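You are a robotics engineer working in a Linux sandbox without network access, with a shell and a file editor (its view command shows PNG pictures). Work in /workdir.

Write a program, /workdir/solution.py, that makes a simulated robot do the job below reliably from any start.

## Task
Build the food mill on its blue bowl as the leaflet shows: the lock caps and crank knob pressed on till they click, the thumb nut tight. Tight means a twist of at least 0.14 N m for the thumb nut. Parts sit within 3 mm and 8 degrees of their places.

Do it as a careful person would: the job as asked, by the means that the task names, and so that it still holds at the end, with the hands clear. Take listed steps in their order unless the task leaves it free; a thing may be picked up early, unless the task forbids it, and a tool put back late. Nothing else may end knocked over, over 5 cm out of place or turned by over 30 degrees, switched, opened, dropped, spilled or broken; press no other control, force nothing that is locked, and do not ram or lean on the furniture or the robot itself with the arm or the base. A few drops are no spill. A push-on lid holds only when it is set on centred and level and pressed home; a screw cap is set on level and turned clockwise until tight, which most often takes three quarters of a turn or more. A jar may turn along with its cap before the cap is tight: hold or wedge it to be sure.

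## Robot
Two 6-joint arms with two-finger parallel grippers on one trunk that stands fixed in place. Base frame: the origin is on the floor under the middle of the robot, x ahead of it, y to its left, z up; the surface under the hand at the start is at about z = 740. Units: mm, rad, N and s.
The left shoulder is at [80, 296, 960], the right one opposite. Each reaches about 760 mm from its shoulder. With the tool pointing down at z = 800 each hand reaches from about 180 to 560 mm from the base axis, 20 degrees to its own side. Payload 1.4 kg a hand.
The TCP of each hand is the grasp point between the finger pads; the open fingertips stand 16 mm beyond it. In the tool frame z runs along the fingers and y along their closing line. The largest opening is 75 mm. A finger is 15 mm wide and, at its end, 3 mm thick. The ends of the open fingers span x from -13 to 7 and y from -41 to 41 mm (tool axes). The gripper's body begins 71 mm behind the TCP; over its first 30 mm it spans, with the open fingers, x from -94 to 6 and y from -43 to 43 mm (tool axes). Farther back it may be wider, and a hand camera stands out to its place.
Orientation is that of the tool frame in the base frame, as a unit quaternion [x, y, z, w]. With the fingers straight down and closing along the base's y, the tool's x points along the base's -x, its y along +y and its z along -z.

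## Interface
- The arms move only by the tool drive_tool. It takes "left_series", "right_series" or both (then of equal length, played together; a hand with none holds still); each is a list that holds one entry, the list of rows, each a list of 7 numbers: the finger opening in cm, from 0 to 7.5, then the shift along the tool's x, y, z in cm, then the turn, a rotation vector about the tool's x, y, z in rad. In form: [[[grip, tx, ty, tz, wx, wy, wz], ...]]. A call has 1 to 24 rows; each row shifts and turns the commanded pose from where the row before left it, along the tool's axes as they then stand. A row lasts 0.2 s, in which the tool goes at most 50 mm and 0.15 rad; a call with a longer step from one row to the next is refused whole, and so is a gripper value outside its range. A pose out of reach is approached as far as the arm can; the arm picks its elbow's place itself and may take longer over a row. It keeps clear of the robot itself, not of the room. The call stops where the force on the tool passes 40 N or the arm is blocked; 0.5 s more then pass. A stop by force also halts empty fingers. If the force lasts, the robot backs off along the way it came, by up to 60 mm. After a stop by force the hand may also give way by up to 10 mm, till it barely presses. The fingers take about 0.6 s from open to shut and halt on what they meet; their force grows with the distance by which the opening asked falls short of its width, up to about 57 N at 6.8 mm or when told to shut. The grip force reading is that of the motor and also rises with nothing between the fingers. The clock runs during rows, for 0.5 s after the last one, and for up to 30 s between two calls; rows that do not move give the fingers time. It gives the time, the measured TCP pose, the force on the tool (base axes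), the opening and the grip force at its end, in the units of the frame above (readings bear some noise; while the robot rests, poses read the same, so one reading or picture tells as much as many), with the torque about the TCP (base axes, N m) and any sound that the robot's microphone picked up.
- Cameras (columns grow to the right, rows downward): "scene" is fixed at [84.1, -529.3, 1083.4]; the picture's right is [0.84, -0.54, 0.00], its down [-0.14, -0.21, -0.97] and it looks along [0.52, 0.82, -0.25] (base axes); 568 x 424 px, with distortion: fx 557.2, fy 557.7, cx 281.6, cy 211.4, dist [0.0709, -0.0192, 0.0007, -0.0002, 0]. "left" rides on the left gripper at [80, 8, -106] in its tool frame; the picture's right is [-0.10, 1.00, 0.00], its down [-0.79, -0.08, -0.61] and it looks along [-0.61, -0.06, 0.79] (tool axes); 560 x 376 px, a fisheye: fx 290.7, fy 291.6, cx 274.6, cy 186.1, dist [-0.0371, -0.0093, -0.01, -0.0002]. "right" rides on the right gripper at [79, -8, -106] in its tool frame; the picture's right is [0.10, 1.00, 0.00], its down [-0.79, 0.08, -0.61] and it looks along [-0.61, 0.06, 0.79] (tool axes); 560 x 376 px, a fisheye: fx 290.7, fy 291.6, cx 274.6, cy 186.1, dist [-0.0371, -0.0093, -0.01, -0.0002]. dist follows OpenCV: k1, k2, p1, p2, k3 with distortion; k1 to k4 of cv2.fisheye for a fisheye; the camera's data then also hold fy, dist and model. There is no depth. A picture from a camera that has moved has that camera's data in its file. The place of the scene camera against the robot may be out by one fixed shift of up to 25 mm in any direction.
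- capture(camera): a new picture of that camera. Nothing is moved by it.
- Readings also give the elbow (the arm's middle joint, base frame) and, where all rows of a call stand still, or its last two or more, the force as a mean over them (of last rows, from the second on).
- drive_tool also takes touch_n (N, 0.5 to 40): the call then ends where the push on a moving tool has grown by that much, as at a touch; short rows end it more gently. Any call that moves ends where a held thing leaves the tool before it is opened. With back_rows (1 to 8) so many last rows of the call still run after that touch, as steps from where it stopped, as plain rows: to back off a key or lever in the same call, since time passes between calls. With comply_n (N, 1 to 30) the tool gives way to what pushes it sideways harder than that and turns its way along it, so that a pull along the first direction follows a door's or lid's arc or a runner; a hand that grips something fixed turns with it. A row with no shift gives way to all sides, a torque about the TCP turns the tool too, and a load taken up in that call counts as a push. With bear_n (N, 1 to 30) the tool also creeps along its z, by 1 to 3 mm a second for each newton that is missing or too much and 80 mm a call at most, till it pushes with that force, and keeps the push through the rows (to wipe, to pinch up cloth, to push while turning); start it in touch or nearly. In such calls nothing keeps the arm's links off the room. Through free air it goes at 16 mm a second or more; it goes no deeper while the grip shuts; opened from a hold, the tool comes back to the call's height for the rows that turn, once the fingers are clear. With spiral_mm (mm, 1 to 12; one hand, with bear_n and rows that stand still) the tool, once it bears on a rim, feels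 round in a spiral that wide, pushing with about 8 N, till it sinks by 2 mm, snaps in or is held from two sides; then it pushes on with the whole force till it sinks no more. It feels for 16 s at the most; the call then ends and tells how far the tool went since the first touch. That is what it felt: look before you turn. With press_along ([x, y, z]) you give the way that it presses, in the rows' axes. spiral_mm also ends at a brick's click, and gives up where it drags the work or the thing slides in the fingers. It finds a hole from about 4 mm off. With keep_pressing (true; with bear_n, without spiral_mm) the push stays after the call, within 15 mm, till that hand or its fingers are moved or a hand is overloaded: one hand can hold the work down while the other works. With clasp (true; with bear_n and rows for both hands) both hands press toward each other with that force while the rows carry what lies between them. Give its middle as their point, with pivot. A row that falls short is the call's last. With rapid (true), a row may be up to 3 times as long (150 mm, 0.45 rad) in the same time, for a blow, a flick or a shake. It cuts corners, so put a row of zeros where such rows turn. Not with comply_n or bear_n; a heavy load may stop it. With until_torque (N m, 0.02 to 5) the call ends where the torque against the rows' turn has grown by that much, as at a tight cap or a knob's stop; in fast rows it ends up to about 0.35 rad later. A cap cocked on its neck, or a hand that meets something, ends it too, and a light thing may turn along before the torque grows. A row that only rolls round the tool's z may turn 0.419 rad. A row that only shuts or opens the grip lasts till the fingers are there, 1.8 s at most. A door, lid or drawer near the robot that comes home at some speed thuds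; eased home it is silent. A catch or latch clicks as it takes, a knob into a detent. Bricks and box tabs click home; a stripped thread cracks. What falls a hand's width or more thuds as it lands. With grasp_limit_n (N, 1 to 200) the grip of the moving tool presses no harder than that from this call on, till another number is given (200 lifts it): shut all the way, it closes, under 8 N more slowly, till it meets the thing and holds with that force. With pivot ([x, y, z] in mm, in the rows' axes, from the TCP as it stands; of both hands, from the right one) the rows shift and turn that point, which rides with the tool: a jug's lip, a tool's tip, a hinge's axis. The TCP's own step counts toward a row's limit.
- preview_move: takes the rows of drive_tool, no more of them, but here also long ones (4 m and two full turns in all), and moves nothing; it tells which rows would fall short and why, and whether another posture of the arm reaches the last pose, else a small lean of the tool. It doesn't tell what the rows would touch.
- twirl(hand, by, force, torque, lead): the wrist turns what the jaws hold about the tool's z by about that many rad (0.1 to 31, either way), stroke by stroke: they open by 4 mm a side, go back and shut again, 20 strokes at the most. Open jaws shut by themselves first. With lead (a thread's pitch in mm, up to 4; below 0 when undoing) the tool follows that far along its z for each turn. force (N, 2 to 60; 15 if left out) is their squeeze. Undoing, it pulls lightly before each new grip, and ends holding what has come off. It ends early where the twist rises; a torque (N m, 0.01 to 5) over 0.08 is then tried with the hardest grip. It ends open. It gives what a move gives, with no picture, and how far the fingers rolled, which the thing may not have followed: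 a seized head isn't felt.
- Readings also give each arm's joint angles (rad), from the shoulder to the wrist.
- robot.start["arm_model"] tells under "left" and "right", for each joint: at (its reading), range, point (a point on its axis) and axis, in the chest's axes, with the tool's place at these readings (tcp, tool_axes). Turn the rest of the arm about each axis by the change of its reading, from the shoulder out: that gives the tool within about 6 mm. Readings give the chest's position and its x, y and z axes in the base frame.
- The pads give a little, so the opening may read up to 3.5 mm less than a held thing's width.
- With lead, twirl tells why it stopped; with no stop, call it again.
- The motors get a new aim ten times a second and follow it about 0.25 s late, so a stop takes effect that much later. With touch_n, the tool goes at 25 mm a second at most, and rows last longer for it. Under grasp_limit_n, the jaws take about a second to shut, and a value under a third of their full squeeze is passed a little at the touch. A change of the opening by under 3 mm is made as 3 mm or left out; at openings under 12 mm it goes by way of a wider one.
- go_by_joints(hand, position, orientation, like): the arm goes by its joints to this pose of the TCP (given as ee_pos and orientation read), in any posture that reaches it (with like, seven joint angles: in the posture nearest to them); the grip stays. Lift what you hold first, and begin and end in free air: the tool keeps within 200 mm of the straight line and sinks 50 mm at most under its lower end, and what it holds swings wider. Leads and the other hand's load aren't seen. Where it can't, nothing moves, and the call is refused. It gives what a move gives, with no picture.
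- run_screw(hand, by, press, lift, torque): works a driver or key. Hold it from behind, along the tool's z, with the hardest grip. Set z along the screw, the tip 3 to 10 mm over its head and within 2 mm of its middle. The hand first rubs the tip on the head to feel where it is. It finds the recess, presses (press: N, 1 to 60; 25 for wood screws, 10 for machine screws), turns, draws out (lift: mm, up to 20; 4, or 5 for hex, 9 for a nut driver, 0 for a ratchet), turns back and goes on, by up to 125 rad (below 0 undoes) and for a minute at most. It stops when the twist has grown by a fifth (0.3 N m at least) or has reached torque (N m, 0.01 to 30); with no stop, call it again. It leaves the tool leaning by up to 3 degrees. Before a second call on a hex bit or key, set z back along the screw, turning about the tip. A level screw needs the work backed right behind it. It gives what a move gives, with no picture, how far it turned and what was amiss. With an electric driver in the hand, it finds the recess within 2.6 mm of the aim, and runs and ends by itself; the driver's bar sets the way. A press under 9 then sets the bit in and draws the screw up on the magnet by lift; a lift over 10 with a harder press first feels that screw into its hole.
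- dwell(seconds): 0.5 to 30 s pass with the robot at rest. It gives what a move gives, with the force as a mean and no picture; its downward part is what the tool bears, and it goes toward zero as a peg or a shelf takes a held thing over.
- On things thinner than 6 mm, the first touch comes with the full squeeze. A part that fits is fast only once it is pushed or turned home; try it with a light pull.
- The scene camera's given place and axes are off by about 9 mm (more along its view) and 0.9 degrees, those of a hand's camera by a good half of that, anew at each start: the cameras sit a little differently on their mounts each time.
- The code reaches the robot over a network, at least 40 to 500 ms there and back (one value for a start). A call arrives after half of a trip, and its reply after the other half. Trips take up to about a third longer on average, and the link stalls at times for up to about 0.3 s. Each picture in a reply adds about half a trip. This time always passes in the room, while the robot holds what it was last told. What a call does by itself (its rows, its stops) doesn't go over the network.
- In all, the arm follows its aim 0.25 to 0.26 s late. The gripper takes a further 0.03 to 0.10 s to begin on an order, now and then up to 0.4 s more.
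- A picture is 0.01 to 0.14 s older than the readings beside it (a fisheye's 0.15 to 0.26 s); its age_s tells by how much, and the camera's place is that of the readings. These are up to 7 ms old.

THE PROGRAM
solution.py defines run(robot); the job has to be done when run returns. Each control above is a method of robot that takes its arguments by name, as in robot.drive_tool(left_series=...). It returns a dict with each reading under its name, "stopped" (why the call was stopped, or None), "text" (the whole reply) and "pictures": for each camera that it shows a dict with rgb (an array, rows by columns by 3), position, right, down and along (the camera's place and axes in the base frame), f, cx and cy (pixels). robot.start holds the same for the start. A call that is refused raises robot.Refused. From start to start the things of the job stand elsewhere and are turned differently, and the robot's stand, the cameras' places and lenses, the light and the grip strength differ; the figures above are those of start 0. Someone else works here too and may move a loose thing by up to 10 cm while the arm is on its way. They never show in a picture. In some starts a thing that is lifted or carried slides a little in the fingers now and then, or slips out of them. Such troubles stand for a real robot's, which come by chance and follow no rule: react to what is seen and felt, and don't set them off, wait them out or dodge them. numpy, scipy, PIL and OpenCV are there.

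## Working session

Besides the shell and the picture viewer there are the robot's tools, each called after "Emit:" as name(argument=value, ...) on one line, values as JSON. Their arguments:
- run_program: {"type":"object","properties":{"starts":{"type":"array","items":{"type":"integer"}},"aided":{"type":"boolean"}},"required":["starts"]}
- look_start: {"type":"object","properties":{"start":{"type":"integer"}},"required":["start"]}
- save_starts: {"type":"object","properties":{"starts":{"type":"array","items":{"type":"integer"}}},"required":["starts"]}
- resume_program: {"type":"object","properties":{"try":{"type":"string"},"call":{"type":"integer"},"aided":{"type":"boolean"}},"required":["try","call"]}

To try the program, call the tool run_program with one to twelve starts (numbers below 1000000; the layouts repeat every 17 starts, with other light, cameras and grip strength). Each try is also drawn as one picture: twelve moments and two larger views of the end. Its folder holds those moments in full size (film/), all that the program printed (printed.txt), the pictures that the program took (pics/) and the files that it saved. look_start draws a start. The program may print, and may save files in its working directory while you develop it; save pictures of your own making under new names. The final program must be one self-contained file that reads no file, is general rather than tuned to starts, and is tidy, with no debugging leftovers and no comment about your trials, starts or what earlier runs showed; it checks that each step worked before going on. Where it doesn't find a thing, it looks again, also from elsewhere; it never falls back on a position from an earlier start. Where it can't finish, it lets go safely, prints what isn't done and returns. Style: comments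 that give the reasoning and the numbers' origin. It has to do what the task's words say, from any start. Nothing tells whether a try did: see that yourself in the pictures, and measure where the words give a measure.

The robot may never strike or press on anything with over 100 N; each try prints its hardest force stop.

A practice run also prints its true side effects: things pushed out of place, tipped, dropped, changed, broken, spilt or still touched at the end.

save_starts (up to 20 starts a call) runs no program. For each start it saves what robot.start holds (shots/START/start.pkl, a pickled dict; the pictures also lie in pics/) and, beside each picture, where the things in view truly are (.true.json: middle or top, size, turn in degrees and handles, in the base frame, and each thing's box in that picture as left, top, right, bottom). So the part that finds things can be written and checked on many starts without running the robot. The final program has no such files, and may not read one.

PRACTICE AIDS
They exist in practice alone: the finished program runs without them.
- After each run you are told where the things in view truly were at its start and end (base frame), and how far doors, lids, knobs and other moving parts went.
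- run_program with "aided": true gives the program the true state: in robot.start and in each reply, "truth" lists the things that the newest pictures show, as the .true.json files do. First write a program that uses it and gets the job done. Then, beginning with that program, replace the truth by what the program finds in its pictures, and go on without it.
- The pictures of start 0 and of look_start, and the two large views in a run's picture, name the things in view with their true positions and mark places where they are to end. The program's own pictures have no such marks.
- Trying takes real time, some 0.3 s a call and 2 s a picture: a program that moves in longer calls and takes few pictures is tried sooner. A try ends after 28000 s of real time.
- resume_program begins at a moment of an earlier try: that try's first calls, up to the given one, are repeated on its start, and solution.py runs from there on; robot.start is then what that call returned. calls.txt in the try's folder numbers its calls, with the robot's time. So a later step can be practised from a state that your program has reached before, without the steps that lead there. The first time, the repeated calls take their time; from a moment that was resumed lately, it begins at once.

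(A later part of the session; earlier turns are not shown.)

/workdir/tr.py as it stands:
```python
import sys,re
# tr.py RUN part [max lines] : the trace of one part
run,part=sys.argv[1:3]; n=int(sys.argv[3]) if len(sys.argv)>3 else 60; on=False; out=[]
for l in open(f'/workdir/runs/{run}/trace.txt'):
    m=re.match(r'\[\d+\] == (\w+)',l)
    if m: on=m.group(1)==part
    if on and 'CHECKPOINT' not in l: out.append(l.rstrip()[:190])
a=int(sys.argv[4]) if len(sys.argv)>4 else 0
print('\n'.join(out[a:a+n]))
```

Emit:
run_program(starts=[58,59,60,61,62,63,64,65,66,67,68,69], aided=true)

```text
start 58: the program ran to its end; ended at 1499 s after 1428 calls; force stops 0; side effects: none; picture: runs/037_start58/film.png
truly, at the start (base frame, mm): mill bowl middle [488.0, 225.0, 771.0], turned -104.0 degrees; mill hopper middle [547.0, 453.0, 786.0], turned 45.0 degrees; sieve disc middle [574.0, -87.0, 754.0], turned 67.0 degrees; mill rotor middle [528.0, 81.0, 790.0], turned -51.0 degrees; rotor spring middle [313.0, 345.0, 750.0], turned -172.0 degrees; spring collar middle [399.0, 399.0, 745.0], turned -108.0 degrees; mill bridge middle [410.0, 3.0, 745.0], turned -101.0 degrees; mill crank middle [420.0, 349.0, 753.0], turned 55.0 degrees; lock cap middle [477.0, -100.0, 748.0], turned 41.0 degrees; lock cap middle [262.0, 109.0, 748.0], turned 75.0 degrees; thumb nut middle [345.0, 111.0, 751.0], turned 18.0 degrees; crank knob middle [390.0, 483.0, 751.0], turned -162.0 degrees; red tin lid middle [288.0, -200.0, 746.0], turned -91.0 degrees; annatto tin middle [373.0, -201.0, 764.0], turned -91.0 degrees; orange tin lid middle [287.0, -280.0, 746.0], turned -91.0 degrees; thyme tin middle [372.0, -281.0, 764.0], turned -91.0 degrees
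truly, at the end (base frame, mm): mill bowl middle [487.0, 226.0, 771.0], turned -105.0 degrees; mill hopper middle [487.0, 227.0, 830.0], turned 2.0 degrees; sieve disc middle [486.0, 227.0, 801.0], turned 125.0 degrees; mill rotor middle [486.0, 227.0, 840.0], turned 163.0 degrees; rotor spring middle [486.0, 227.0, 834.0], turned 17.0 degrees; spring collar middle [486.0, 227.0, 849.0], turned 73.0 degrees; mill bridge middle [486.0, 227.0, 860.0], turned 2.0 degrees; mill crank middle [468.0, 213.0, 881.0], turned -143.0 degrees; lock cap middle [560.0, 230.0, 873.0], turned 74.0 degrees; lock cap middle [414.0, 224.0, 873.0], turned 123.0 degrees; thumb nut middle [486.0, 227.0, 890.0], turned -109.0 degrees; crank knob middle [473.0, 498.0, 751.0], turned 114.0 degrees; thyme tin middle [372.0, -281.0, 764.0], turned -91.0 degrees; chili tin middle [371.0, -361.0, 764.0], turned -91.0 degrees; orange tin lid middle [287.0, -280.0, 746.0], turned -91.0 degrees; green tin lid middle [286.0, -360.0, 746.0], turned -91.0 degrees
Setback: the left arm was stopped: stopped in row 6 (left hand): the held thing left the tool; the commanded pose is now the measured one.
Setback: there is no way to hold the knob.
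Setback: there is no way to hold the knob.
Setback: there is no way to hold the knob.
Not put on: knob.

start 59: the program ran to its end; ended at 1695 s after 1463 calls; force stops 0; side effects: none; picture: runs/037_start59/film.png
truly, at the start (base frame, mm): mill bowl middle [514.0, 116.0, 771.0], turned -92.0 degrees; mill hopper middle [561.0, 349.0, 786.0], turned -138.0 degrees; sieve disc middle [570.0, -169.0, 754.0], turned 142.0 degrees; mill rotor middle [564.0, -33.0, 790.0], turned -40.0 degrees; rotor spring middle [423.0, -223.0, 750.0], turned 115.0 degrees; spring collar middle [301.0, -192.0, 745.0], turned 59.0 degrees; mill bridge middle [399.0, -77.0, 745.0], turned 37.0 degrees; mill crank middle [345.0, 335.0, 753.0], turned -126.0 degrees; lock cap middle [474.0, 242.0, 748.0], turned -11.0 degrees; lock cap middle [305.0, 142.0, 748.0], turned -88.0 degrees; thumb nut middle [343.0, 16.0, 751.0], turned 59.0 degrees; crank knob middle [387.0, 216.0, 751.0], turned -70.0 degrees; red tin lid middle [324.0, -306.0, 746.0], turned -91.0 degrees; annatto tin middle [409.0, -307.0, 764.0], turned -91.0 degrees; orange tin lid middle [322.0, -386.0, 746.0], turned -91.0 degrees; thyme tin middle [407.0, -387.0, 764.0], turned -91.0 degrees
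truly, at the end (base frame, mm): mill bowl middle [515.0, 117.0, 771.0], turned -94.0 degrees; mill hopper middle [514.0, 118.0, 830.0], turned 170.0 degrees; sieve disc middle [514.0, 118.0, 801.0], turned -124.0 degrees; mill rotor middle [514.0, 118.0, 840.0], turned -73.0 degrees; rotor spring middle [513.0, 118.0, 834.0], turned 122.0 degrees; spring collar middle [514.0, 118.0, 849.0], turned 62.0 degrees; mill bridge middle [514.0, 118.0, 860.0], turned -10.0 degrees; mill crank middle [508.0, 141.0, 881.0], turned 103.0 degrees; lock cap middle [443.0, 131.0, 873.0], turned -36.0 degrees; lock cap middle [586.0, 106.0, 873.0], turned -73.0 degrees; thumb nut middle [514.0, 118.0, 890.0], turned 54.0 degrees; crank knob middle [502.0, 165.0, 890.0], turned 112.0 degrees; red tin lid middle [324.0, -306.0, 746.0], turned -91.0 degrees; annatto tin middle [409.0, -307.0, 764.0], turned -91.0 degrees; orange tin lid middle [322.0, -386.0, 746.0], turned -91.0 degrees; thyme tin middle [407.0, -387.0, 764.0], turned -91.0 degrees
The food mill is built.

start 60: the program ran to its end; ended at 1413 s after 1334 calls; force stops 0; side effects: none; picture: runs/037_start60/film.png
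truly, at the start (base frame, mm): mill bowl middle [490.0, 76.0, 771.0], turned -91.0 degrees; mill hopper middle [518.0, 280.0, 786.0], turned -79.0 degrees; sieve disc middle [587.0, -210.0, 754.0], turned 17.0 degrees; mill rotor middle [350.0, -18.0, 790.0], turned 109.0 degrees; rotor spring middle [518.0, -112.0, 750.0], turned 147.0 degrees; spring collar middle [265.0, 171.0, 745.0], turned 112.0 degrees; mill bridge middle [334.0, -214.0, 745.0], turned 8.0 degrees; mill crank middle [355.0, 346.0, 753.0], turned -139.0 degrees; lock cap middle [338.0, 244.0, 748.0], turned 1.0 degrees; lock cap middle [394.0, -130.0, 748.0], turned -56.0 degrees; thumb nut middle [239.0, -22.0, 751.0], turned 36.0 degrees; crank knob middle [296.0, 93.0, 751.0], turned -89.0 degrees; annatto tin middle [373.0, -343.0, 764.0], turned -91.0 degrees; red tin lid middle [288.0, -341.0, 746.0], turned -91.0 degrees; thyme tin middle [372.0, -423.0, 764.0], turned -91.0 degrees; orange tin lid middle [287.0, -421.0, 746.0], turned -91.0 degrees
truly, at the end (base frame, mm): mill bowl middle [490.0, 76.0, 771.0], turned -92.0 degrees; mill hopper middle [488.0, 76.0, 830.0], turned -46.0 degrees; sieve disc middle [489.0, 77.0, 801.0], turned 60.0 degrees; mill rotor middle [489.0, 76.0, 840.0], turned 95.0 degrees; rotor spring middle [490.0, 76.0, 834.0], turned 120.0 degrees; spring collar middle [489.0, 76.0, 849.0], turned 101.0 degrees; mill bridge middle [489.0, 77.0, 860.0], turned -46.0 degrees; mill crank middle [489.0, 100.0, 881.0], turned 91.0 degrees; lock cap middle [437.0, 128.0, 873.0], turned -15.0 degrees; lock cap middle [539.0, 24.0, 873.0], turned -27.0 degrees; thumb nut middle [489.0, 76.0, 890.0], turned 33.0 degrees; crank knob middle [488.0, 125.0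, 890.0], turned 149.0 degrees; annatto tin middle [373.0, -343.0, 764.0], turned -91.0 degrees; red tin lid middle [288.0, -341.0, 746.0], turned -91.0 degrees; thyme tin middle [372.0, -423.0, 764.0], turned -91.0 degrees; orange tin lid middle [287.0, -421.0, 746.0], turned -91.0 degrees
The food mill is built.

start 61: the program ran to its end; ended at 614 s after 658 calls; force stops 0; side effects: none; picture: runs/037_start61/film.png
truly, at the start (base frame, mm): mill bowl middle [464.0, 70.0, 771.0], turned -103.0 degrees; mill hopper middle [518.0, 302.0, 786.0], turned -120.0 degrees; sieve disc middle [607.0, -200.0, 754.0], turned -70.0 degrees; mill rotor middle [528.0, -111.0, 790.0], turned -60.0 degrees; rotor spring middle [421.0, -125.0, 750.0], turned -20.0 degrees; spring collar middle [285.0, 304.0, 745.0], turned 160.0 degrees; mill bridge middle [356.0, -190.0, 745.0], turned -28.0 degrees; mill crank middle [343.0, 289.0, 753.0], turned -139.0 degrees; lock cap middle [302.0, 202.0, 748.0], turned 140.0 degrees; lock cap middle [308.0, 29.0, 748.0], turned 40.0 degrees; thumb nut middle [267.0, 1.0, 751.0], turned -179.0 degrees; crank knob middle [358.0, 225.0, 751.0], turned 55.0 degrees; annatto tin middle [373.0, -343.0, 764.0], turned -91.0 degrees; red tin lid middle [288.0, -341.0, 746.0], turned -91.0 degrees; thyme tin middle [372.0, -423.0, 764.0], turned -91.0 degrees; orange tin lid middle [287.0, -421.0, 746.0], turned -91.0 degrees
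truly, at the end (base frame, mm): mill bowl middle [464.0, 70.0, 771.0], turned -103.0 degrees; mill hopper middle [464.0, 69.0, 830.0], turned 151.0 degrees; mill rotor middle [465.0, 68.0, 840.0], turned -59.0 degrees; rotor spring middle [466.0, 68.0, 834.0], turned 9.0 degrees; spring collar middle [466.0, 68.0, 849.0], turned 87.0 degrees; mill bridge middle [369.0, -55.0, 745.0], turned 21.0 degrees; mill crank middle [343.0, 289.0, 753.0], turned -139.0 degrees; lock cap middle [302.0, 202.0, 748.0], turned 140.0 degrees; lock cap middle [308.0, 29.0, 748.0], turned 40.0 degrees; thumb nut middle [267.0, 1.0, 751.0], turned -179.0 degrees; crank knob middle [358.0, 225.0, 751.0], turned 55.0 degrees; annatto tin middle [373.0, -343.0, 764.0], turned -91.0 degrees; red tin lid middle [288.0, -341.0, 746.0], turned -91.0 degrees; thyme tin middle [372.0, -423.0, 764.0], turned -91.0 degrees; orange tin lid middle [287.0, -421.0, 746.0], turned -91.0 degrees; chili tin middle [371.0, -503.0, 764.0], turned -91.0 degrees
Setback: no clear way for the left arm.
Setback: no clear way for the left arm.
Setback: no clear way for the left arm.
Setback: the bridge is not where it was seen.
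Not put on: bridge, cap, cap, crank, nut, knob.

start 62: the program ran to its end; ended at 1482 s after 1409 calls; force stops 0; side effects: none; picture: runs/037_start62/film.png
truly, at the start (base frame, mm): mill bowl middle [538.0, 151.0, 771.0], turned -89.0 degrees; mill hopper middle [585.0, 353.0, 786.0], turned -72.0 degrees; sieve disc middle [640.0, -144.0, 754.0], turned -39.0 degrees; mill rotor middle [603.0, 1.0, 790.0], turned -54.0 degrees; rotor spring middle [452.0, 257.0, 750.0], turned -30.0 degrees; spring collar middle [327.0, 281.0, 745.0], turned -25.0 degrees; mill bridge middle [474.0, -70.0, 745.0], turned 26.0 degrees; mill crank middle [415.0, 304.0, 753.0], turned 59.0 degrees; lock cap middle [389.0, 241.0, 748.0], turned -160.0 degrees; lock cap middle [322.0, 121.0, 748.0], turned -25.0 degrees; thumb nut middle [397.0, 115.0, 751.0], turned 94.0 degrees; crank knob middle [337.0, 66.0, 751.0], turned -65.0 degrees; red tin lid middle [359.0, -271.0, 746.0], turned -91.0 degrees; annatto tin middle [444.0, -272.0, 764.0], turned -91.0 degrees; orange tin lid middle [358.0, -351.0, 746.0], turned -91.0 degrees; thyme tin middle [443.0, -352.0, 764.0], turned -91.0 degrees
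truly, at the end (base frame, mm): mill bowl middle [537.0, 151.0, 771.0], turned -91.0 degrees; mill hopper middle [536.0, 152.0, 830.0], turned -32.0 degrees; sieve disc middle [537.0, 152.0, 801.0], turned -5.0 degrees; mill rotor middle [538.0, 151.0, 840.0], turned 150.0 degrees; rotor spring middle [538.0, 152.0, 834.0], turned 131.0 degrees; spring collar middle [538.0, 152.0, 849.0], turned 161.0 degrees; mill bridge middle [537.0, 152.0, 860.0], turned -32.0 degrees; mill crank middle [518.0, 164.0, 881.0], turned 147.0 degrees; lock cap middle [598.0, 113.0, 873.0], turned -162.0 degrees; lock cap middle [475.0, 191.0, 873.0], turned -14.0 degrees; thumb nut middle [538.0, 151.0, 890.0], turned -33.0 degrees; crank knob middle [497.0, 178.0, 890.0], turned 147.0 degrees; orange tin lid middle [358.0, -351.0, 746.0], turned -91.0 degrees; red tin lid middle [359.0, -271.0, 746.0], turned -91.0 degrees; thyme tin middle [443.0, -352.0, 764.0], turned -91.0 degrees; annatto tin middle [444.0, -272.0, 764.0], turned -91.0 degrees
Setback: there is no way to hold the knob.
The food mill is built.

start 63: the program ran to its end; ended at 1464 s after 1469 calls; force stops 0; side effects: none; picture: runs/037_start63/film.png
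truly, at the start (base frame, mm): mill bowl middle [560.0, 146.0, 771.0], turned -91.0 degrees; mill hopper middle [549.0, 383.0, 786.0], turned -131.0 degrees; sieve disc middle [656.0, -167.0, 754.0], turned -37.0 degrees; mill rotor middle [376.0, 51.0, 790.0], turned 71.0 degrees; rotor spring middle [466.0, 242.0, 750.0], turned 162.0 degrees; spring collar middle [435.0, 287.0, 745.0], turned -84.0 degrees; mill bridge middle [513.0, -104.0, 745.0], turned -141.0 degrees; mill crank middle [346.0, 402.0, 753.0], turned -108.0 degrees; lock cap middle [412.0, 214.0, 748.0], turned -113.0 degrees; lock cap middle [588.0, 1.0, 748.0], turned -108.0 degrees; thumb nut middle [522.0, 18.0, 751.0], turned 35.0 degrees; crank knob middle [346.0, 324.0, 751.0], turned -122.0 degrees; red tin lid middle [359.0, -271.0, 746.0], turned -91.0 degrees; annatto tin middle [444.0, -272.0, 764.0], turned -91.0 degrees; orange tin lid middle [358.0, -351.0, 746.0], turned -91.0 degrees; thyme tin middle [443.0, -352.0, 764.0], turned -91.0 degrees
truly, at the end (base frame, mm): mill bowl middle [561.0, 147.0, 771.0], turned -93.0 degrees; mill hopper middle [560.0, 147.0, 830.0], turned -177.0 degrees; sieve disc middle [560.0, 148.0, 801.0], turned 3.0 degrees; mill rotor middle [561.0, 147.0, 840.0], turned 163.0 degrees; rotor spring middle [561.0, 148.0, 834.0], turned -168.0 degrees; spring collar middle [561.0, 148.0, 849.0], turned -24.0 degrees; mill bridge middle [561.0, 147.0, 860.0], turned -177.0 degrees; mill crank middle [542.0, 132.0, 881.0], turned -141.0 degrees; lock cap middle [487.0, 143.0, 873.0], turned -126.0 degrees; lock cap middle [633.0, 151.0, 873.0], turned -89.0 degrees; thumb nut middle [561.0, 147.0, 890.0], turned 129.0 degrees; crank knob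 middle [523.0, 116.0, 890.0], turned 175.0 degrees; red tin lid middle [359.0, -271.0, 746.0], turned -91.0 degrees; orange tin lid middle [358.0, -351.0, 746.0], turned -91.0 degrees; annatto tin middle [444.0, -272.0, 764.0], turned -91.0 degrees; thyme tin middle [443.0, -352.0, 764.0], turned -91.0 degrees
The food mill is built.

start 64: the program ran to its end; ended at 739 s after 790 calls; force stops 0; side effects: none; picture: runs/037_start64/film.png
truly, at the start (base frame, mm): mill bowl middle [552.0, 141.0, 771.0], turned -104.0 degrees; mill hopper middle [590.0, 355.0, 786.0], turned -76.0 degrees; sieve disc middle [639.0, -139.0, 754.0], turned 37.0 degrees; mill rotor middle [593.0, -14.0, 790.0], turned -54.0 degrees; rotor spring middle [351.0, -168.0, 750.0], turned 94.0 degrees; spring collar middle [332.0, 415.0, 745.0], turned 42.0 degrees; mill bridge middle [478.0, -90.0, 745.0], turned -169.0 degrees; mill crank middle [403.0, 421.0, 753.0], turned 160.0 degrees; lock cap middle [366.0, 293.0, 748.0], turned 57.0 degrees; lock cap middle [386.0, 73.0, 748.0], turned 105.0 degrees; thumb nut middle [404.0, 211.0, 751.0], turned 48.0 degrees; crank knob middle [349.0, 107.0, 751.0], turned 68.0 degrees; red tin lid middle [359.0, -271.0, 746.0], turned -91.0 degrees; annatto tin middle [444.0, -272.0, 764.0], turned -91.0 degrees; orange tin lid middle [358.0, -351.0, 746.0], turned -91.0 degrees; thyme tin middle [443.0, -352.0, 764.0], turned -91.0 degrees
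truly, at the end (base frame, mm): mill bowl middle [552.0, 141.0, 771.0], turned -104.0 degrees; mill hopper middle [551.0, 141.0, 830.0], turned -32.0 degrees; sieve disc middle [550.0, 141.0, 801.0], turned 98.0 degrees; mill rotor middle [550.0, 141.0, 840.0], turned -48.0 degrees; rotor spring middle [551.0, 141.0, 834.0], turned 132.0 degrees; spring collar middle [550.0, 140.0, 849.0], turned 10.0 degrees; mill bridge middle [453.0, -72.0, 751.0], turned -170.0 degrees; mill crank middle [403.0, 421.0, 753.0], turned 160.0 degrees; lock cap middle [366.0, 293.0, 748.0], turned 57.0 degrees; lock cap middle [386.0, 73.0, 748.0], turned 105.0 degrees; thumb nut middle [404.0, 211.0, 751.0], turned 48.0 degrees; crank knob middle [349.0, 107.0, 751.0], turned 68.0 degrees; red tin lid middle [359.0, -271.0, 746.0], turned -91.0 degrees; orange tin lid middle [358.0, -351.0, 746.0], turned -91.0 degrees; annatto tin middle [444.0, -272.0, 764.0], turned -91.0 degrees; thyme tin middle [443.0, -352.0, 764.0], turned -91.0 degrees
Setback: the left arm was stopped: stopped in row 7 (left hand): the held thing left the tool; the commanded pose is now the measured one.
Setback: the bridge is nowhere to be seen.
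Setback: the bridge is nowhere to be seen.
Setback: the bridge is nowhere to be seen.
Not put on: bridge, cap, cap, crank, nut, knob.

start 65: the program ran to its end; ended at 2023 s after 1425 calls; force stops 0; side effects: none; picture: runs/037_start65/film.png
truly, at the start (base frame, mm): mill bowl middle [514.0, 123.0, 771.0], turned -111.0 degrees; mill hopper middle [554.0, 319.0, 786.0], turned -75.0 degrees; sieve disc middle [642.0, -178.0, 754.0], turned 57.0 degrees; mill rotor middle [539.0, -51.0, 790.0], turned -51.0 degrees; rotor spring middle [385.0, 60.0, 750.0], turned -27.0 degrees; spring collar middle [295.0, 62.0, 745.0], turned -55.0 degrees; mill bridge middle [415.0, -156.0, 745.0], turned 93.0 degrees; mill crank middle [350.0, 153.0, 753.0], turned -4.0 degrees; lock cap middle [433.0, -44.0, 748.0], turned 73.0 degrees; lock cap middle [463.0, -251.0, 748.0], turned -43.0 degrees; thumb nut middle [440.0, 237.0, 751.0], turned -65.0 degrees; crank knob middle [299.0, 276.0, 751.0], turned 119.0 degrees; red tin lid middle [324.0, -306.0, 746.0], turned -91.0 degrees; annatto tin middle [409.0, -307.0, 764.0], turned -91.0 degrees; orange tin lid middle [322.0, -386.0, 746.0], turned -91.0 degrees; thyme tin middle [407.0, -387.0, 764.0], turned -91.0 degrees
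truly, at the end (base frame, mm): mill bowl middle [517.0, 124.0, 771.0], turned -112.0 degrees; mill hopper middle [517.0, 125.0, 830.0], turned -38.0 degrees; sieve disc middle [518.0, 125.0, 801.0], turned 100.0 degrees; mill rotor middle [518.0, 125.0, 840.0], turned -146.0 degrees; rotor spring middle [517.0, 125.0, 834.0], turned -116.0 degrees; spring collar middle [517.0, 126.0, 849.0], turned -152.0 degrees; mill bridge middle [517.0, 125.0, 860.0], turned 142.0 degrees; mill crank middle [498.0, 112.0, 881.0], turned -148.0 degrees; lock cap middle [575.0, 80.0, 873.0], turned 96.0 degrees; lock cap middle [459.0, 169.0, 873.0], turned 7.0 degrees; thumb nut middle [518.0, 125.0, 890.0], turned 170.0 degrees; crank knob middle [477.0, 99.0, 890.0], turned 157.0 degrees; red tin lid middle [324.0, -306.0, 746.0], turned -91.0 degrees; annatto tin middle [409.0, -307.0, 764.0], turned -91.0 degrees; orange tin lid middle [322.0, -386.0, 746.0], turned -91.0 degrees; thyme tin middle [407.0, -387.0, 764.0], turned -91.0 degrees
The food mill is built.

start 66: the program ran to its end; ended at 365 s after 378 calls; force stops 1, the hardest at 40 N; side effects: none; picture: runs/037_start66/film.png
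truly, at the start (base frame, mm): mill bowl middle [481.0, 92.0, 771.0], turned -96.0 degrees; mill hopper middle [573.0, 341.0, 786.0], turned 44.0 degrees; sieve disc middle [317.0, -215.0, 754.0], turned 116.0 degrees; mill rotor middle [550.0, -85.0, 790.0], turned -43.0 degrees; rotor spring middle [387.0, -29.0, 750.0], turned 116.0 degrees; spring collar middle [296.0, 334.0, 745.0], turned -30.0 degrees; mill bridge middle [485.0, -134.0, 745.0], turned -35.0 degrees; mill crank middle [399.0, 300.0, 753.0], turned 122.0 degrees; lock cap middle [290.0, 17.0, 748.0], turned 168.0 degrees; lock cap middle [284.0, 124.0, 748.0], turned 7.0 degrees; thumb nut middle [244.0, -103.0, 751.0], turned 38.0 degrees; crank knob middle [331.0, -71.0, 751.0], turned -13.0 degrees; annatto tin middle [373.0, -343.0, 764.0], turned -91.0 degrees; red tin lid middle [288.0, -341.0, 746.0], turned -91.0 degrees; thyme tin middle [372.0, -423.0, 764.0], turned -91.0 degrees; orange tin lid middle [287.0, -421.0, 746.0], turned -91.0 degrees
truly, at the end (base frame, mm): mill bowl middle [481.0, 92.0, 771.0], turned -96.0 degrees; mill hopper middle [482.0, 92.0, 830.0], turned -12.0 degrees; sieve disc middle [325.0, -220.0, 754.0], turned 116.0 degrees; mill rotor middle [550.0, -85.0, 790.0], turned -43.0 degrees; rotor spring middle [387.0, -29.0, 750.0], turned 116.0 degrees; spring collar middle [296.0, 334.0, 745.0], turned -30.0 degrees; mill bridge middle [485.0, -134.0, 745.0], turned -35.0 degrees; mill crank middle [399.0, 300.0, 753.0], turned 122.0 degrees; lock cap middle [290.0, 17.0, 748.0], turned 168.0 degrees; lock cap middle [284.0, 124.0, 748.0], turned 7.0 degrees; thumb nut middle [244.0, -103.0, 751.0], turned 38.0 degrees; crank knob middle [331.0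, -71.0, 751.0], turned -13.0 degrees; annatto tin middle [373.0, -343.0, 764.0], turned -91.0 degrees; red tin lid middle [288.0, -341.0, 746.0], turned -91.0 degrees; thyme tin middle [372.0, -423.0, 764.0], turned -91.0 degrees; orange tin lid middle [287.0, -421.0, 746.0], turned -91.0 degrees
Setback: the disc is not where it was seen.
Setback: no clear way for the left arm.
While clearing the left hand: the left arm was stopped: stopped in row 14 (right hand): the force on the tool passed its limit at 40 N (the readings are from after the stop) (hand on the other arm); the commanded pose is now the measured one.
Setback: no clear way for the left arm.
Setback: no clear way for the left arm.
Not put on: disc, rotor, spring, collar, bridge, cap, cap, crank, nut, knob.

start 67: the program ran to its end; ended at 1876 s after 1471 calls; force stops 0; side effects: none; picture: runs/037_start67/film.png
truly, at the start (base frame, mm): mill bowl middle [515.0, 191.0, 771.0], turned -112.0 degrees; mill hopper middle [461.0, 423.0, 786.0], turned -58.0 degrees; sieve disc middle [449.0, -2.0, 754.0], turned 161.0 degrees; mill rotor middle [584.0, 15.0, 790.0], turned -47.0 degrees; rotor spring middle [340.0, 28.0, 750.0], turned -4.0 degrees; spring collar middle [348.0, 214.0, 745.0], turned -105.0 degrees; mill bridge middle [329.0, -112.0, 745.0], turned -147.0 degrees; mill crank middle [371.0, 128.0, 753.0], turned 162.0 degrees; lock cap middle [360.0, 64.0, 748.0], turned -82.0 degrees; lock cap middle [311.0, -3.0, 748.0], turned -27.0 degrees; thumb nut middle [561.0, -130.0, 751.0], turned 154.0 degrees; crank knob middle [325.0, 279.0, 751.0], turned 156.0 degrees; green tin lid middle [321.0, -395.0, 746.0], turned -91.0 degrees; chili tin middle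 [406.0, -397.0, 764.0], turned -91.0 degrees; orange tin lid middle [322.0, -315.0, 746.0], turned -91.0 degrees; spacer tube middle [318.0, -615.0, 765.0], turned -91.0 degrees
truly, at the end (base frame, mm): mill bowl middle [515.0, 191.0, 771.0], turned -113.0 degrees; mill hopper middle [515.0, 191.0, 830.0], turned -32.0 degrees; sieve disc middle [516.0, 190.0, 801.0], turned -179.0 degrees; mill rotor middle [516.0, 190.0, 840.0], turned -122.0 degrees; rotor spring middle [516.0, 190.0, 834.0], turned 9.0 degrees; spring collar middle [515.0, 190.0, 849.0], turned -111.0 degrees; mill bridge middle [515.0, 190.0, 860.0], turned 148.0 degrees; mill crank middle [492.0, 190.0, 881.0], turned 180.0 degrees; lock cap middle [576.0, 152.0, 873.0], turned -53.0 degrees; lock cap middle [453.0, 229.0, 873.0], turned 14.0 degrees; thumb nut middle [516.0, 190.0, 890.0], turned 173.0 degrees; crank knob middle [468.0, 190.0, 890.0], turned 167.0 degrees; thyme tin middle [407.0, -317.0, 764.0], turned -91.0 degrees; orange tin lid middle [322.0, -315.0, 746.0], turned -91.0 degrees; annatto tin middle [409.0, -237.0, 764.0], turned -91.0 degrees; red tin lid middle [324.0, -235.0, 746.0], turned -91.0 degrees
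Setback: the crank can't be made out in the fingers.
While clearing the left hand: the crank can't be made out in the fingers.
While clearing the left hand: the crank can't be made out in the fingers.
The food mill is built.

start 68: the program ran to its end; ended at 1771 s after 1456 calls; force stops 0; side effects: none; picture: runs/037_start68/film.png
truly, at the start (base frame, mm): mill bowl middle [525.0, 252.0, 771.0], turned -91.0 degrees; mill hopper middle [553.0, 457.0, 786.0], turned -79.0 degrees; sieve disc middle [614.0, -77.0, 754.0], turned -123.0 degrees; mill rotor middle [570.0, 109.0, 790.0], turned -51.0 degrees; rotor spring middle [348.0, 419.0, 750.0], turned 7.0 degrees; spring collar middle [342.0, 238.0, 745.0], turned -31.0 degrees; mill bridge middle [449.0, -15.0, 745.0], turned 49.0 degrees; mill crank middle [382.0, 536.0, 753.0], turned 162.0 degrees; lock cap middle [413.0, 94.0, 748.0], turned 126.0 degrees; lock cap middle [384.0, 294.0, 748.0], turned 119.0 degrees; thumb nut middle [409.0, 190.0, 751.0], turned 179.0 degrees; crank knob middle [300.0, 105.0, 751.0], turned -149.0 degrees; green tin lid middle [321.0, -324.0, 746.0], turned -91.0 degrees; chili tin middle [406.0, -326.0, 764.0], turned -91.0 degrees; orange tin lid middle [322.0, -245.0, 746.0], turned -91.0 degrees; spacer tube middle [318.0, -544.0, 765.0], turned -91.0 degrees
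truly, at the end (base frame, mm): mill bowl middle [525.0, 255.0, 771.0], turned -92.0 degrees; mill hopper middle [526.0, 256.0, 830.0], turned -170.0 degrees; sieve disc middle [527.0, 256.0, 801.0], turned -60.0 degrees; mill rotor middle [527.0, 256.0, 840.0], turned -71.0 degrees; rotor spring middle [527.0, 256.0, 834.0], turned -101.0 degrees; spring collar middle [527.0, 256.0, 849.0], turned -53.0 degrees; mill bridge middle [526.0, 256.0, 860.0], turned 10.0 degrees; mill crank middle [504.0, 260.0, 881.0], turned 170.0 degrees; lock cap middle [454.0, 242.0, 873.0], turned 152.0 degrees; lock cap middle [597.0, 269.0, 873.0], turned 94.0 degrees; thumb nut middle [527.0, 256.0, 890.0], turned -179.0 degrees; crank knob middle [480.0, 265.0, 890.0], turned -172.0 degrees; green tin lid middle [321.0, -324.0, 746.0], turned -91.0 degrees; chili tin middle [406.0, -326.0, 764.0], turned -91.0 degrees; orange tin lid middle [322.0, -245.0, 746.0], turned -91.0 degrees; thyme tin middle [407.0, -246.0, 764.0], turned -91.0 degrees
Setback: the left arm was stopped: stopped in row 5 (left hand): the held thing left the tool; the commanded pose is now the measured one.
Setback: the nut is not where it was seen.
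The food mill is built.

start 69: the program ran to its end; ended at 1733 s after 1416 calls; force stops 0; side effects: none; picture: runs/037_start69/film.png
truly, at the start (base frame, mm): mill bowl middle [517.0, 151.0, 771.0], turned -95.0 degrees; mill hopper middle [565.0, 402.0, 786.0], turned 151.0 degrees; sieve disc middle [661.0, -114.0, 754.0], turned 120.0 degrees; mill rotor middle [565.0, -28.0, 790.0], turned -34.0 degrees; rotor spring middle [371.0, 309.0, 750.0], turned 60.0 degrees; spring collar middle [420.0, 287.0, 745.0], turned -24.0 degrees; mill bridge middle [427.0, -141.0, 745.0], turned 49.0 degrees; mill crank middle [360.0, 448.0, 753.0], turned -118.0 degrees; lock cap middle [476.0, 21.0, 748.0], turned 60.0 degrees; lock cap middle [336.0, 255.0, 748.0], turned 20.0 degrees; thumb nut middle [386.0, -106.0, 751.0], turned -135.0 degrees; crank knob middle [358.0, 53.0, 751.0], turned 75.0 degrees; green tin lid middle [356.0, -431.0, 746.0], turned -91.0 degrees; orange tin lid middle [358.0, -351.0, 746.0], turned -91.0 degrees; chili tin middle [441.0, -432.0, 764.0], turned -91.0 degrees; thyme tin middle [443.0, -352.0, 764.0], turned -91.0 degrees
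truly, at the end (base frame, mm): mill bowl middle [517.0, 149.0, 771.0], turned -95.0 degrees; mill hopper middle [517.0, 148.0, 830.0], turned 133.0 degrees; sieve disc middle [518.0, 148.0, 801.0], turned 173.0 degrees; mill rotor middle [518.0, 148.0, 840.0], turned -61.0 degrees; rotor spring middle [518.0, 148.0, 834.0], turned -1.0 degrees; spring collar middle [518.0, 148.0, 849.0], turned -85.0 degrees; mill bridge middle [517.0, 148.0, 860.0], turned -47.0 degrees; mill crank middle [507.0, 169.0, 881.0], turned 115.0 degrees; lock cap middle [467.0, 202.0, 873.0], turned 85.0 degrees; lock cap middle [567.0, 95.0, 873.0], turned 15.0 degrees; thumb nut middle [518.0, 148.0, 890.0], turned -129.0 degrees; crank knob middle [497.0, 191.0, 890.0], turned 161.0 degrees; red tin lid middle [359.0, -271.0, 746.0], turned -91.0 degrees; orange tin lid middle [358.0, -351.0, 746.0], turned -91.0 degrees; annatto tin middle [444.0, -272.0, 764.0], turned -91.0 degrees; thyme tin middle [443.0, -352.0, 764.0], turned -91.0 degrees
Setback: the crank can't be made out in the fingers.
The food mill is built.
```

```bash
cd /workdir; echo --61; python tr.py 037_start61 bridge 70 | grep -v "  look" | cut -c1-170; echo --66; python tr.py 037_start66 disc 50 | cut -c1-200
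```

```text
--61
[359] == bridge
[365]  mill hopper est [463.7  63.2 830.3] y-29 t0.2 z784.2 true [464  69 830] y151 t0 z784
[369]  pick left pitch 40 bridge est [ 355.5 -195.5  745.6] y152 t0.1 z740.6 true [ 356 -190  745] y-28 t0 z740
[369]  tight way left 0.16
[369] SETBACK no clear way for the left arm
[369] WITHDRAW left None False
[373] WITHDRAW right None False
[377] == bridge
[382]  mill hopper est [463.6  63.3 830.3] y-29 t0.2 z784.2 true [464  69 830] y151 t0 z784
[387]  pick left pitch 40 bridge est [ 355.3 -195.7  745.6] y152 t0.1 z740.6 true [ 356 -190  745] y-28 t0 z740
[387]  tight way left 0.15
[387] SETBACK no clear way for the left arm
[387] WITHDRAW left None False
[391] WITHDRAW right None False
[395] == bridge
[400]  mill hopper est [463.6  63.2 830.3] y-29 t0.2 z784.2 true [464  69 830] y151 t0 z784
[404]  pick left pitch 40 bridge est [ 355.3 -195.   745.6] y152 t0.1 z740.6 true [ 356 -190  745] y-28 t0 z740
[404]  tight way left 0.18
[404] SETBACK no clear way for the left arm
[404] WITHDRAW left None False
[408] WITHDRAW right None False
[412] == bridge
[418]  mill hopper est [463.5  63.4 830.3] y-29 t0.2 z784.2 true [464  69 830] y151 t0 z784
[422]  pick right pitch 22 bridge est [ 355.3 -194.7  745.6] y152 t0.1 z740.6 true [ 356 -190  745] y-28 t0 z740
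[436]  picked right open 19.9 slid [ 1.  -0.1  0.6 -0.1 -0.6  0.4]
[440]   hover miss [0.6 0.4 0.7] F [-1.23 -1.79  0.45]
[443]  lower bridge -> 3.1 at [-0.9  0.1  0.1] F [-1.34 -2.15 10.6 ]
[448]  pick left pitch 22 bridge est [357.9 -65.5 745.1] y-159 t0.1 z740.1 true [369 -55 745] y21 t0 z740
[452] SETBACK the bridge is not where it was seen
[452] WITHDRAW left None False
[456] WITHDRAW right None False
--66
[77] == disc
[81]   look r bri:0.92 kno:0.69 nut:0.88 dis:0.78
[82]  pick left pitch 34 disc est [ 316.2 -214.4  754.1] y1 t0.2 z739.8 true [ 317 -215  754] y116 t0 z740
[86]   look l dis:0.00!
[86] SETBACK the disc is not where it was seen
[86] WITHDRAW left None False
[90] WITHDRAW right None False
[94] == disc
[94]  tight way right 0.66
[99]   look l bow:0.56 hop:0.81
[102]   look l bow:0.62 hop:0.85 cra:0.94
[102]  mill hopper est [482.9  91.7 830.4] y-13 t0.3 z784.3 true [482  92 830] y-12 t0 z784
[106]   look r bri:0.95 kno:0.76 nut:0.78 dis:0.85
[107]  pick left pitch 34 disc est [ 317.4 -215.7  754. ] y2 t0.2 z739.8 true [ 317 -215  754] y116 t0 z740
[107]  tight way left 0.33
[109]   !! ['the left forearm leant on something, up to 5 N']
[110]   look l rot:0.68 bri:0.92 dis:0.68
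[111]   !! ['the left forearm leant on something, up to 8 N']
[113]   SURPRISE l rotor
[113]   look l rot:0.79 bri:0.91 dis:0.57
[119]   !! ['the left forearm leant on something, up to 12 N']
[122]   SURPRISE l rotor
[122]   look l rot:0.80 bri:0.91 dis:0.78
[122]  picked left open 10.6 slid [-0.6  0.   3.3 -0.1  0.2 -0. ]
[122]  tight way left -0.18
[122] SETBACK no clear way for the left arm
[122] WITHDRAW left disc False
[123]   !! ['the left forearm leant on something, up to 6 N']
[124]   !! ['the left forearm leant on something, up to 14 N']
[124]  tight way left 0.40
[126]   !! ['stopped in row 14 (right hand): the force on the tool passed its limit at 40 N (the readings are from after the stop) (hand on the other arm); the commanded pose is now the meas
[126] SETBACK the left arm was stopped: stopped in row 14 (right hand): the force on the tool passed its limit at 40 N (the readings are from after the stop) (hand on the other arm); the com
[126] WITHDRAW left disc False
[132]   look l rot:0.71 bri:0.90 dis:0.75
[134]   hover miss [ 0.6  0.4 -1.1] F [-1.44  3.69  0.54]
[136]  lower disc -> 4.3 at [ 1.  -0.5  2.2] F [-1.53  3.16  7.6 ]
[140]   look l rot:0.75 bri:0.92 dis:0.62
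[140] WITHDRAW right None False
[144] == disc
[145]   !! ['the left forearm leant on something, up to 7 N']
[145]  tight way left 0.46
[146]   !! ['the left forearm leant on something, up to 7 N']
[149]   look l bow:0.66 hop:0.81 cra:0.00!
[151]   look l bow:0.57 hop:0.81 cra:0.93
[151]  mill hopper est [483.8  91.9 830.5] y-12 t0.2 z784.4 true [482  92 830] y-12 t0 z784
[155]   look r bri:0.95 kno:0.72 nut:0.83 dis:0.76
[156]  pick left pitch 34 disc est [ 320.6 -218.5  754.1] y-4 t0.3 z739.8 true [ 319 -216  754] y116 t0 z740
[156]  tight way left 0.56
[160]   look l rot:0.84 bri:0.92 dis:0.65
[161]   !! ['the left forearm leant on something, up to 7 N']
```

```bash
cd /workdir && echo --58; python tr.py 037_start58 knob 70 | grep -v "  look" | cut -c1-170; echo --62; python tr.py 037_start62 knob 200 | grep -vE "  look|hover|seen at" | cut -c1-170; echo --64;  python tr.py 037_start64 bridge 24 | cut -c1-170
```

```text
--58
[971] == knob
[977]  crank askew -6.1 (true -6) crank -15/-15 rotor 111/-69 sd 0.4 nut-rot 88
[993]   widest -70
[993]   widest 70
[995]   nut over rotor 88.7 true z [879.0, 901.0] nut-rot 88 rot -69 crank -15 (-6) bowl -105 hopper est [485.3 231.6 830.3] y2 t0.1 z784.2 true [487 227 830] y2 t0 z784
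[1005]   stroke 6 [0.09] F [-2.4, -0.9, 6.5]
[1008]   nut over rotor 89.4 true z [879.0, 901.0] nut-rot 88 rot 163 crank -143 (-6) bowl -105 hopper est [485.7 231.7 830.3] y2 t0.1 z784.2 true [487 227 830] y2 t0 z78
[1014]  crank askew -4.8 (true -6) crank -143/-143 rotor -18/163 sd 0.5 nut-rot 88
[1021]  pick left pitch 22 knob est [387.2 489.5 750.9] y19 t90.0 z750.9 true [390 483 751] y-162 t88 z739
[1036]  picked left open 20.9 slid [ 0.3 -0.2 -0.  -0.3 -1.5 -0. ]
[1037]   !! ['stopped in row 6 (left hand): the held thing left the tool; the commanded pose is now the measured one']
[1037] SETBACK the left arm was stopped: stopped in row 6 (left hand): the held thing left the tool; the commanded pose is now the measured one
[1037] WITHDRAW left knob False
[1041] WITHDRAW right None False
[1045] == knob
[1051]  mill hopper est [485.1 231.4 830.4] y2 t0.1 z784.3 true [487 227 830] y2 t0 z784
[1055]  crank askew -4.7 (true -6) crank -143/-143 rotor -18/163 sd 0.5 nut-rot 88
[1058] SEARCH knob
[1067]  find True knob est [470.2 503.5 750.9] y-127 t90.0 z750.9 true [473 498 751] y114 t90 z738
[1072] SETBACK there is no way to hold the knob
[1072] WITHDRAW left None False
[1076] WITHDRAW right None False
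[1080] == knob
[1087]  mill hopper est [484.4 231.  830.4] y2 t0.1 z784.3 true [487 227 830] y2 t0 z784
[1092]  crank askew -5.1 (true -6) crank -143/-143 rotor -18/163 sd 0.5 nut-rot 88
[1099] SETBACK there is no way to hold the knob
[1099] WITHDRAW left None False
[1103] WITHDRAW right None False
[1107] == knob
[1117]  mill hopper est [484.1 230.7 830.4] y2 t0.1 z784.3 true [487 227 830] y2 t0 z784
[1123]  crank askew -4.8 (true -6) crank -143/-143 rotor -18/163 sd 0.5 nut-rot 88
[1123]  tight way left 0.78
[1131] SETBACK there is no way to hold the knob
[1131] WITHDRAW left None False
[1135] WITHDRAW right None False
--62
[991] == knob
[996]  crank askew -8.6 (true -9) crank 138/138 rotor -33/147 sd 0.4 nut-rot 178
[1002]  pick left pitch 22 knob est [328.7  75.6 751.1] y116 t89.8 z751.0 true [337  66 751] y-65 t88 z739
[1013]  picked left open 21.0 slid [ 1.2  0.1 -0.2  0.2 -2.8  0. ]
[1020]  lower knob -> 1.0 at [ 0.6  0.1 -0.9] F [-1.09  0.81  6.98]
[1025] SETBACK there is no way to hold the knob
[1025] WITHDRAW left None False
[1029] WITHDRAW right None False
[1033] == knob
[1040]  mill hopper est [526.4 164.1 830.4] y148 t0.1 z784.3 true [536 152 830] y-32 t0 z784
[1044]  crank askew -8.9 (true -9) crank 138/138 rotor -33/147 sd 0.4 nut-rot 178
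[1049]  pick left pitch 30 knob est [381.9  57.  750.9] y-119 t90.0 z750.9 true [390  46 751] y-30 t90 z738
[1062]  picked left open 20.8 slid [ 1.   0.   0.6  0.  -2.4 -0. ]
[1106]  lower knob -> 1.5 at [ 3.3 -1.2 -0.1] F [-2.77  0.95  5.25]
[1110]   !! ['heard: snap']
[1111]  pressed True [[2.42, -0.59, 8.87], [2.37, -0.43, 12.07], [2.55, -0.77, 13.39], [0.81, -0.44, -1.6]]
[1117]  left knob est [490.6 195.6 890.2] y-26 t1.5 z874.6 true [501 183 890] y139 t1 z874 | hopper est [526.  164.2 830.4] y148 t0.1 z784.3 true [536 152 830] y-32 t0 z7
[1122]  crank askew -5.1 (true -8) crank 140/138 rotor -35/146 sd 0.5 nut-rot 177
[1139]  crank askew -5.4 (true -7) crank 143/142 rotor -32/149 sd 0.6 nut-rot 177
[1155]  crank askew -2.2 (true -3) crank 147/147 rotor -31/150 sd 0.5 nut-rot 177
--64
[348] == bridge
[352]   look l bow:0.85 hop:0.86
[354]   look l bow:0.95 hop:0.83 bri:0.98
[354]  mill hopper est [559.1 136.3 830.3] y147 t0.1 z784.2 true [551 141 830] y-32 t0 z784
[357]   look r bow:0.83! hop:0.78! bri:0.85
[358]  pick left pitch 40 bridge est [483.8 -96.1 745.3] y10 t0.1 z740.3 true [478 -90 745] y-169 t0 z740
[361]   look l bow:0.88 hop:0.81 bri:0.99
[364]   look l bow:0.79 hop:0.90 bri:0.96
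[372]   look l bow:0.86 hop:0.87 bri:0.80
[372]  picked left open 20.7 slid [-0.2 -0.   0.5  0.3  0.7  0. ]
[373]   !! ['stopped in row 7 (left hand): the held thing left the tool; the commanded pose is now the measured one']
[373] SETBACK the left arm was stopped: stopped in row 7 (left hand): the held thing left the tool; the commanded pose is now the measured one
[373] WITHDRAW left bridge False
[377] WITHDRAW right None False
[381] == bridge
[384]   look l bow:0.82 hop:0.86 bri:0.40!
[387]   look l bow:0.92 hop:0.83 bri:0.27!
[387]  mill hopper est [559.4 136.3 830.3] y147 t0.1 z784.2 true [551 141 830] y-32 t0 z784
[390]   look r bri:0.17!
[390] SEARCH bridge
[398]  find False bridge est [483.2 -99.9 894.5] y10 t7.2 z889.5 true [453 -72 751] y-170 t90 z740
[418]  find False bridge est [483.2 -99.8 894.5] y10 t7.2 z889.5 true [453 -72 751] y-170 t90 z740
[434]  find False bridge est [483.2 -99.8 894.6] y10 t7.2 z889.5 true [453 -72 751] y-170 t90 z740
[434] SETBACK the bridge is nowhere to be seen
```

```bash
cd /workdir && wc -l src/* && cat mk.sh && ls
```

```text
   127 src/a_math.py
   172 src/b_solids.py
   123 src/c_parts.py
   188 src/d_sight.py
   101 src/e_kin.py
   208 src/f_belief.py
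   200 src/g_hand.py
   266 src/h_cell.py
   347 src/i_find.py
   307 src/j_carry.py
   339 src/k_build.py
   152 src/l_screw.py
  2530 total
#!/bin/bash
# development build: library + debug helpers + an experiment
cat /workdir/src/*.py /workdir/dev/debug.py /workdir/dev/debug2.py /workdir/dev/$1.py > /workdir/solution.py && python -c "import ast;ast.parse(open('/workdir/solution.py').read())"
ba.pkl
bak
ck.py
col.pkl
crop.py
dev
dumpfits.py
ed.py
elb.pkl
fing.pkl
fric.pkl
lag.py
lg.py
lib.py
m1.txt
m2.txt
mk.sh
mock.py
mock2.py
ov.py
pics
rows.pkl
rp.py
runs
s0.txt
s1.txt
shapefit.py
shots
show.sh
solution.py
src
src_b036
start0
t1.py
t10.py
t11.py
t12.py
t13.py
t14.py
t15.py
t16.py
t17.py
t18.py
t19.py
t2.py
t20.py
t21.py
t22.py
t23.py
t24.py
t25.py
t26.py
t27.py
t28.py
t29.py
t3.py
t30.py
t31.py
t32.py
t33.py
t34.py
t35.py
t36.py
t37.py
t38.py
t39.py
t4.py
t40.py
t41.py
t42.py
t43.py
t44.py
t45.py
t46.py
t47.py
t48.py
t49.py
t5.py
t50.py
t51.py
t52.py
t53.py
t54.py
t55.py
t56.py
t57.py
t58.py
t59.py
t6.py
t60.py
t61.py
t62.py
t63.py
t64.py
t65.py
t66.py
t67.py
t68.py
t69.py
t7.py
t70.py
t8.py
t9.py
tab.py
tr.py
v
```

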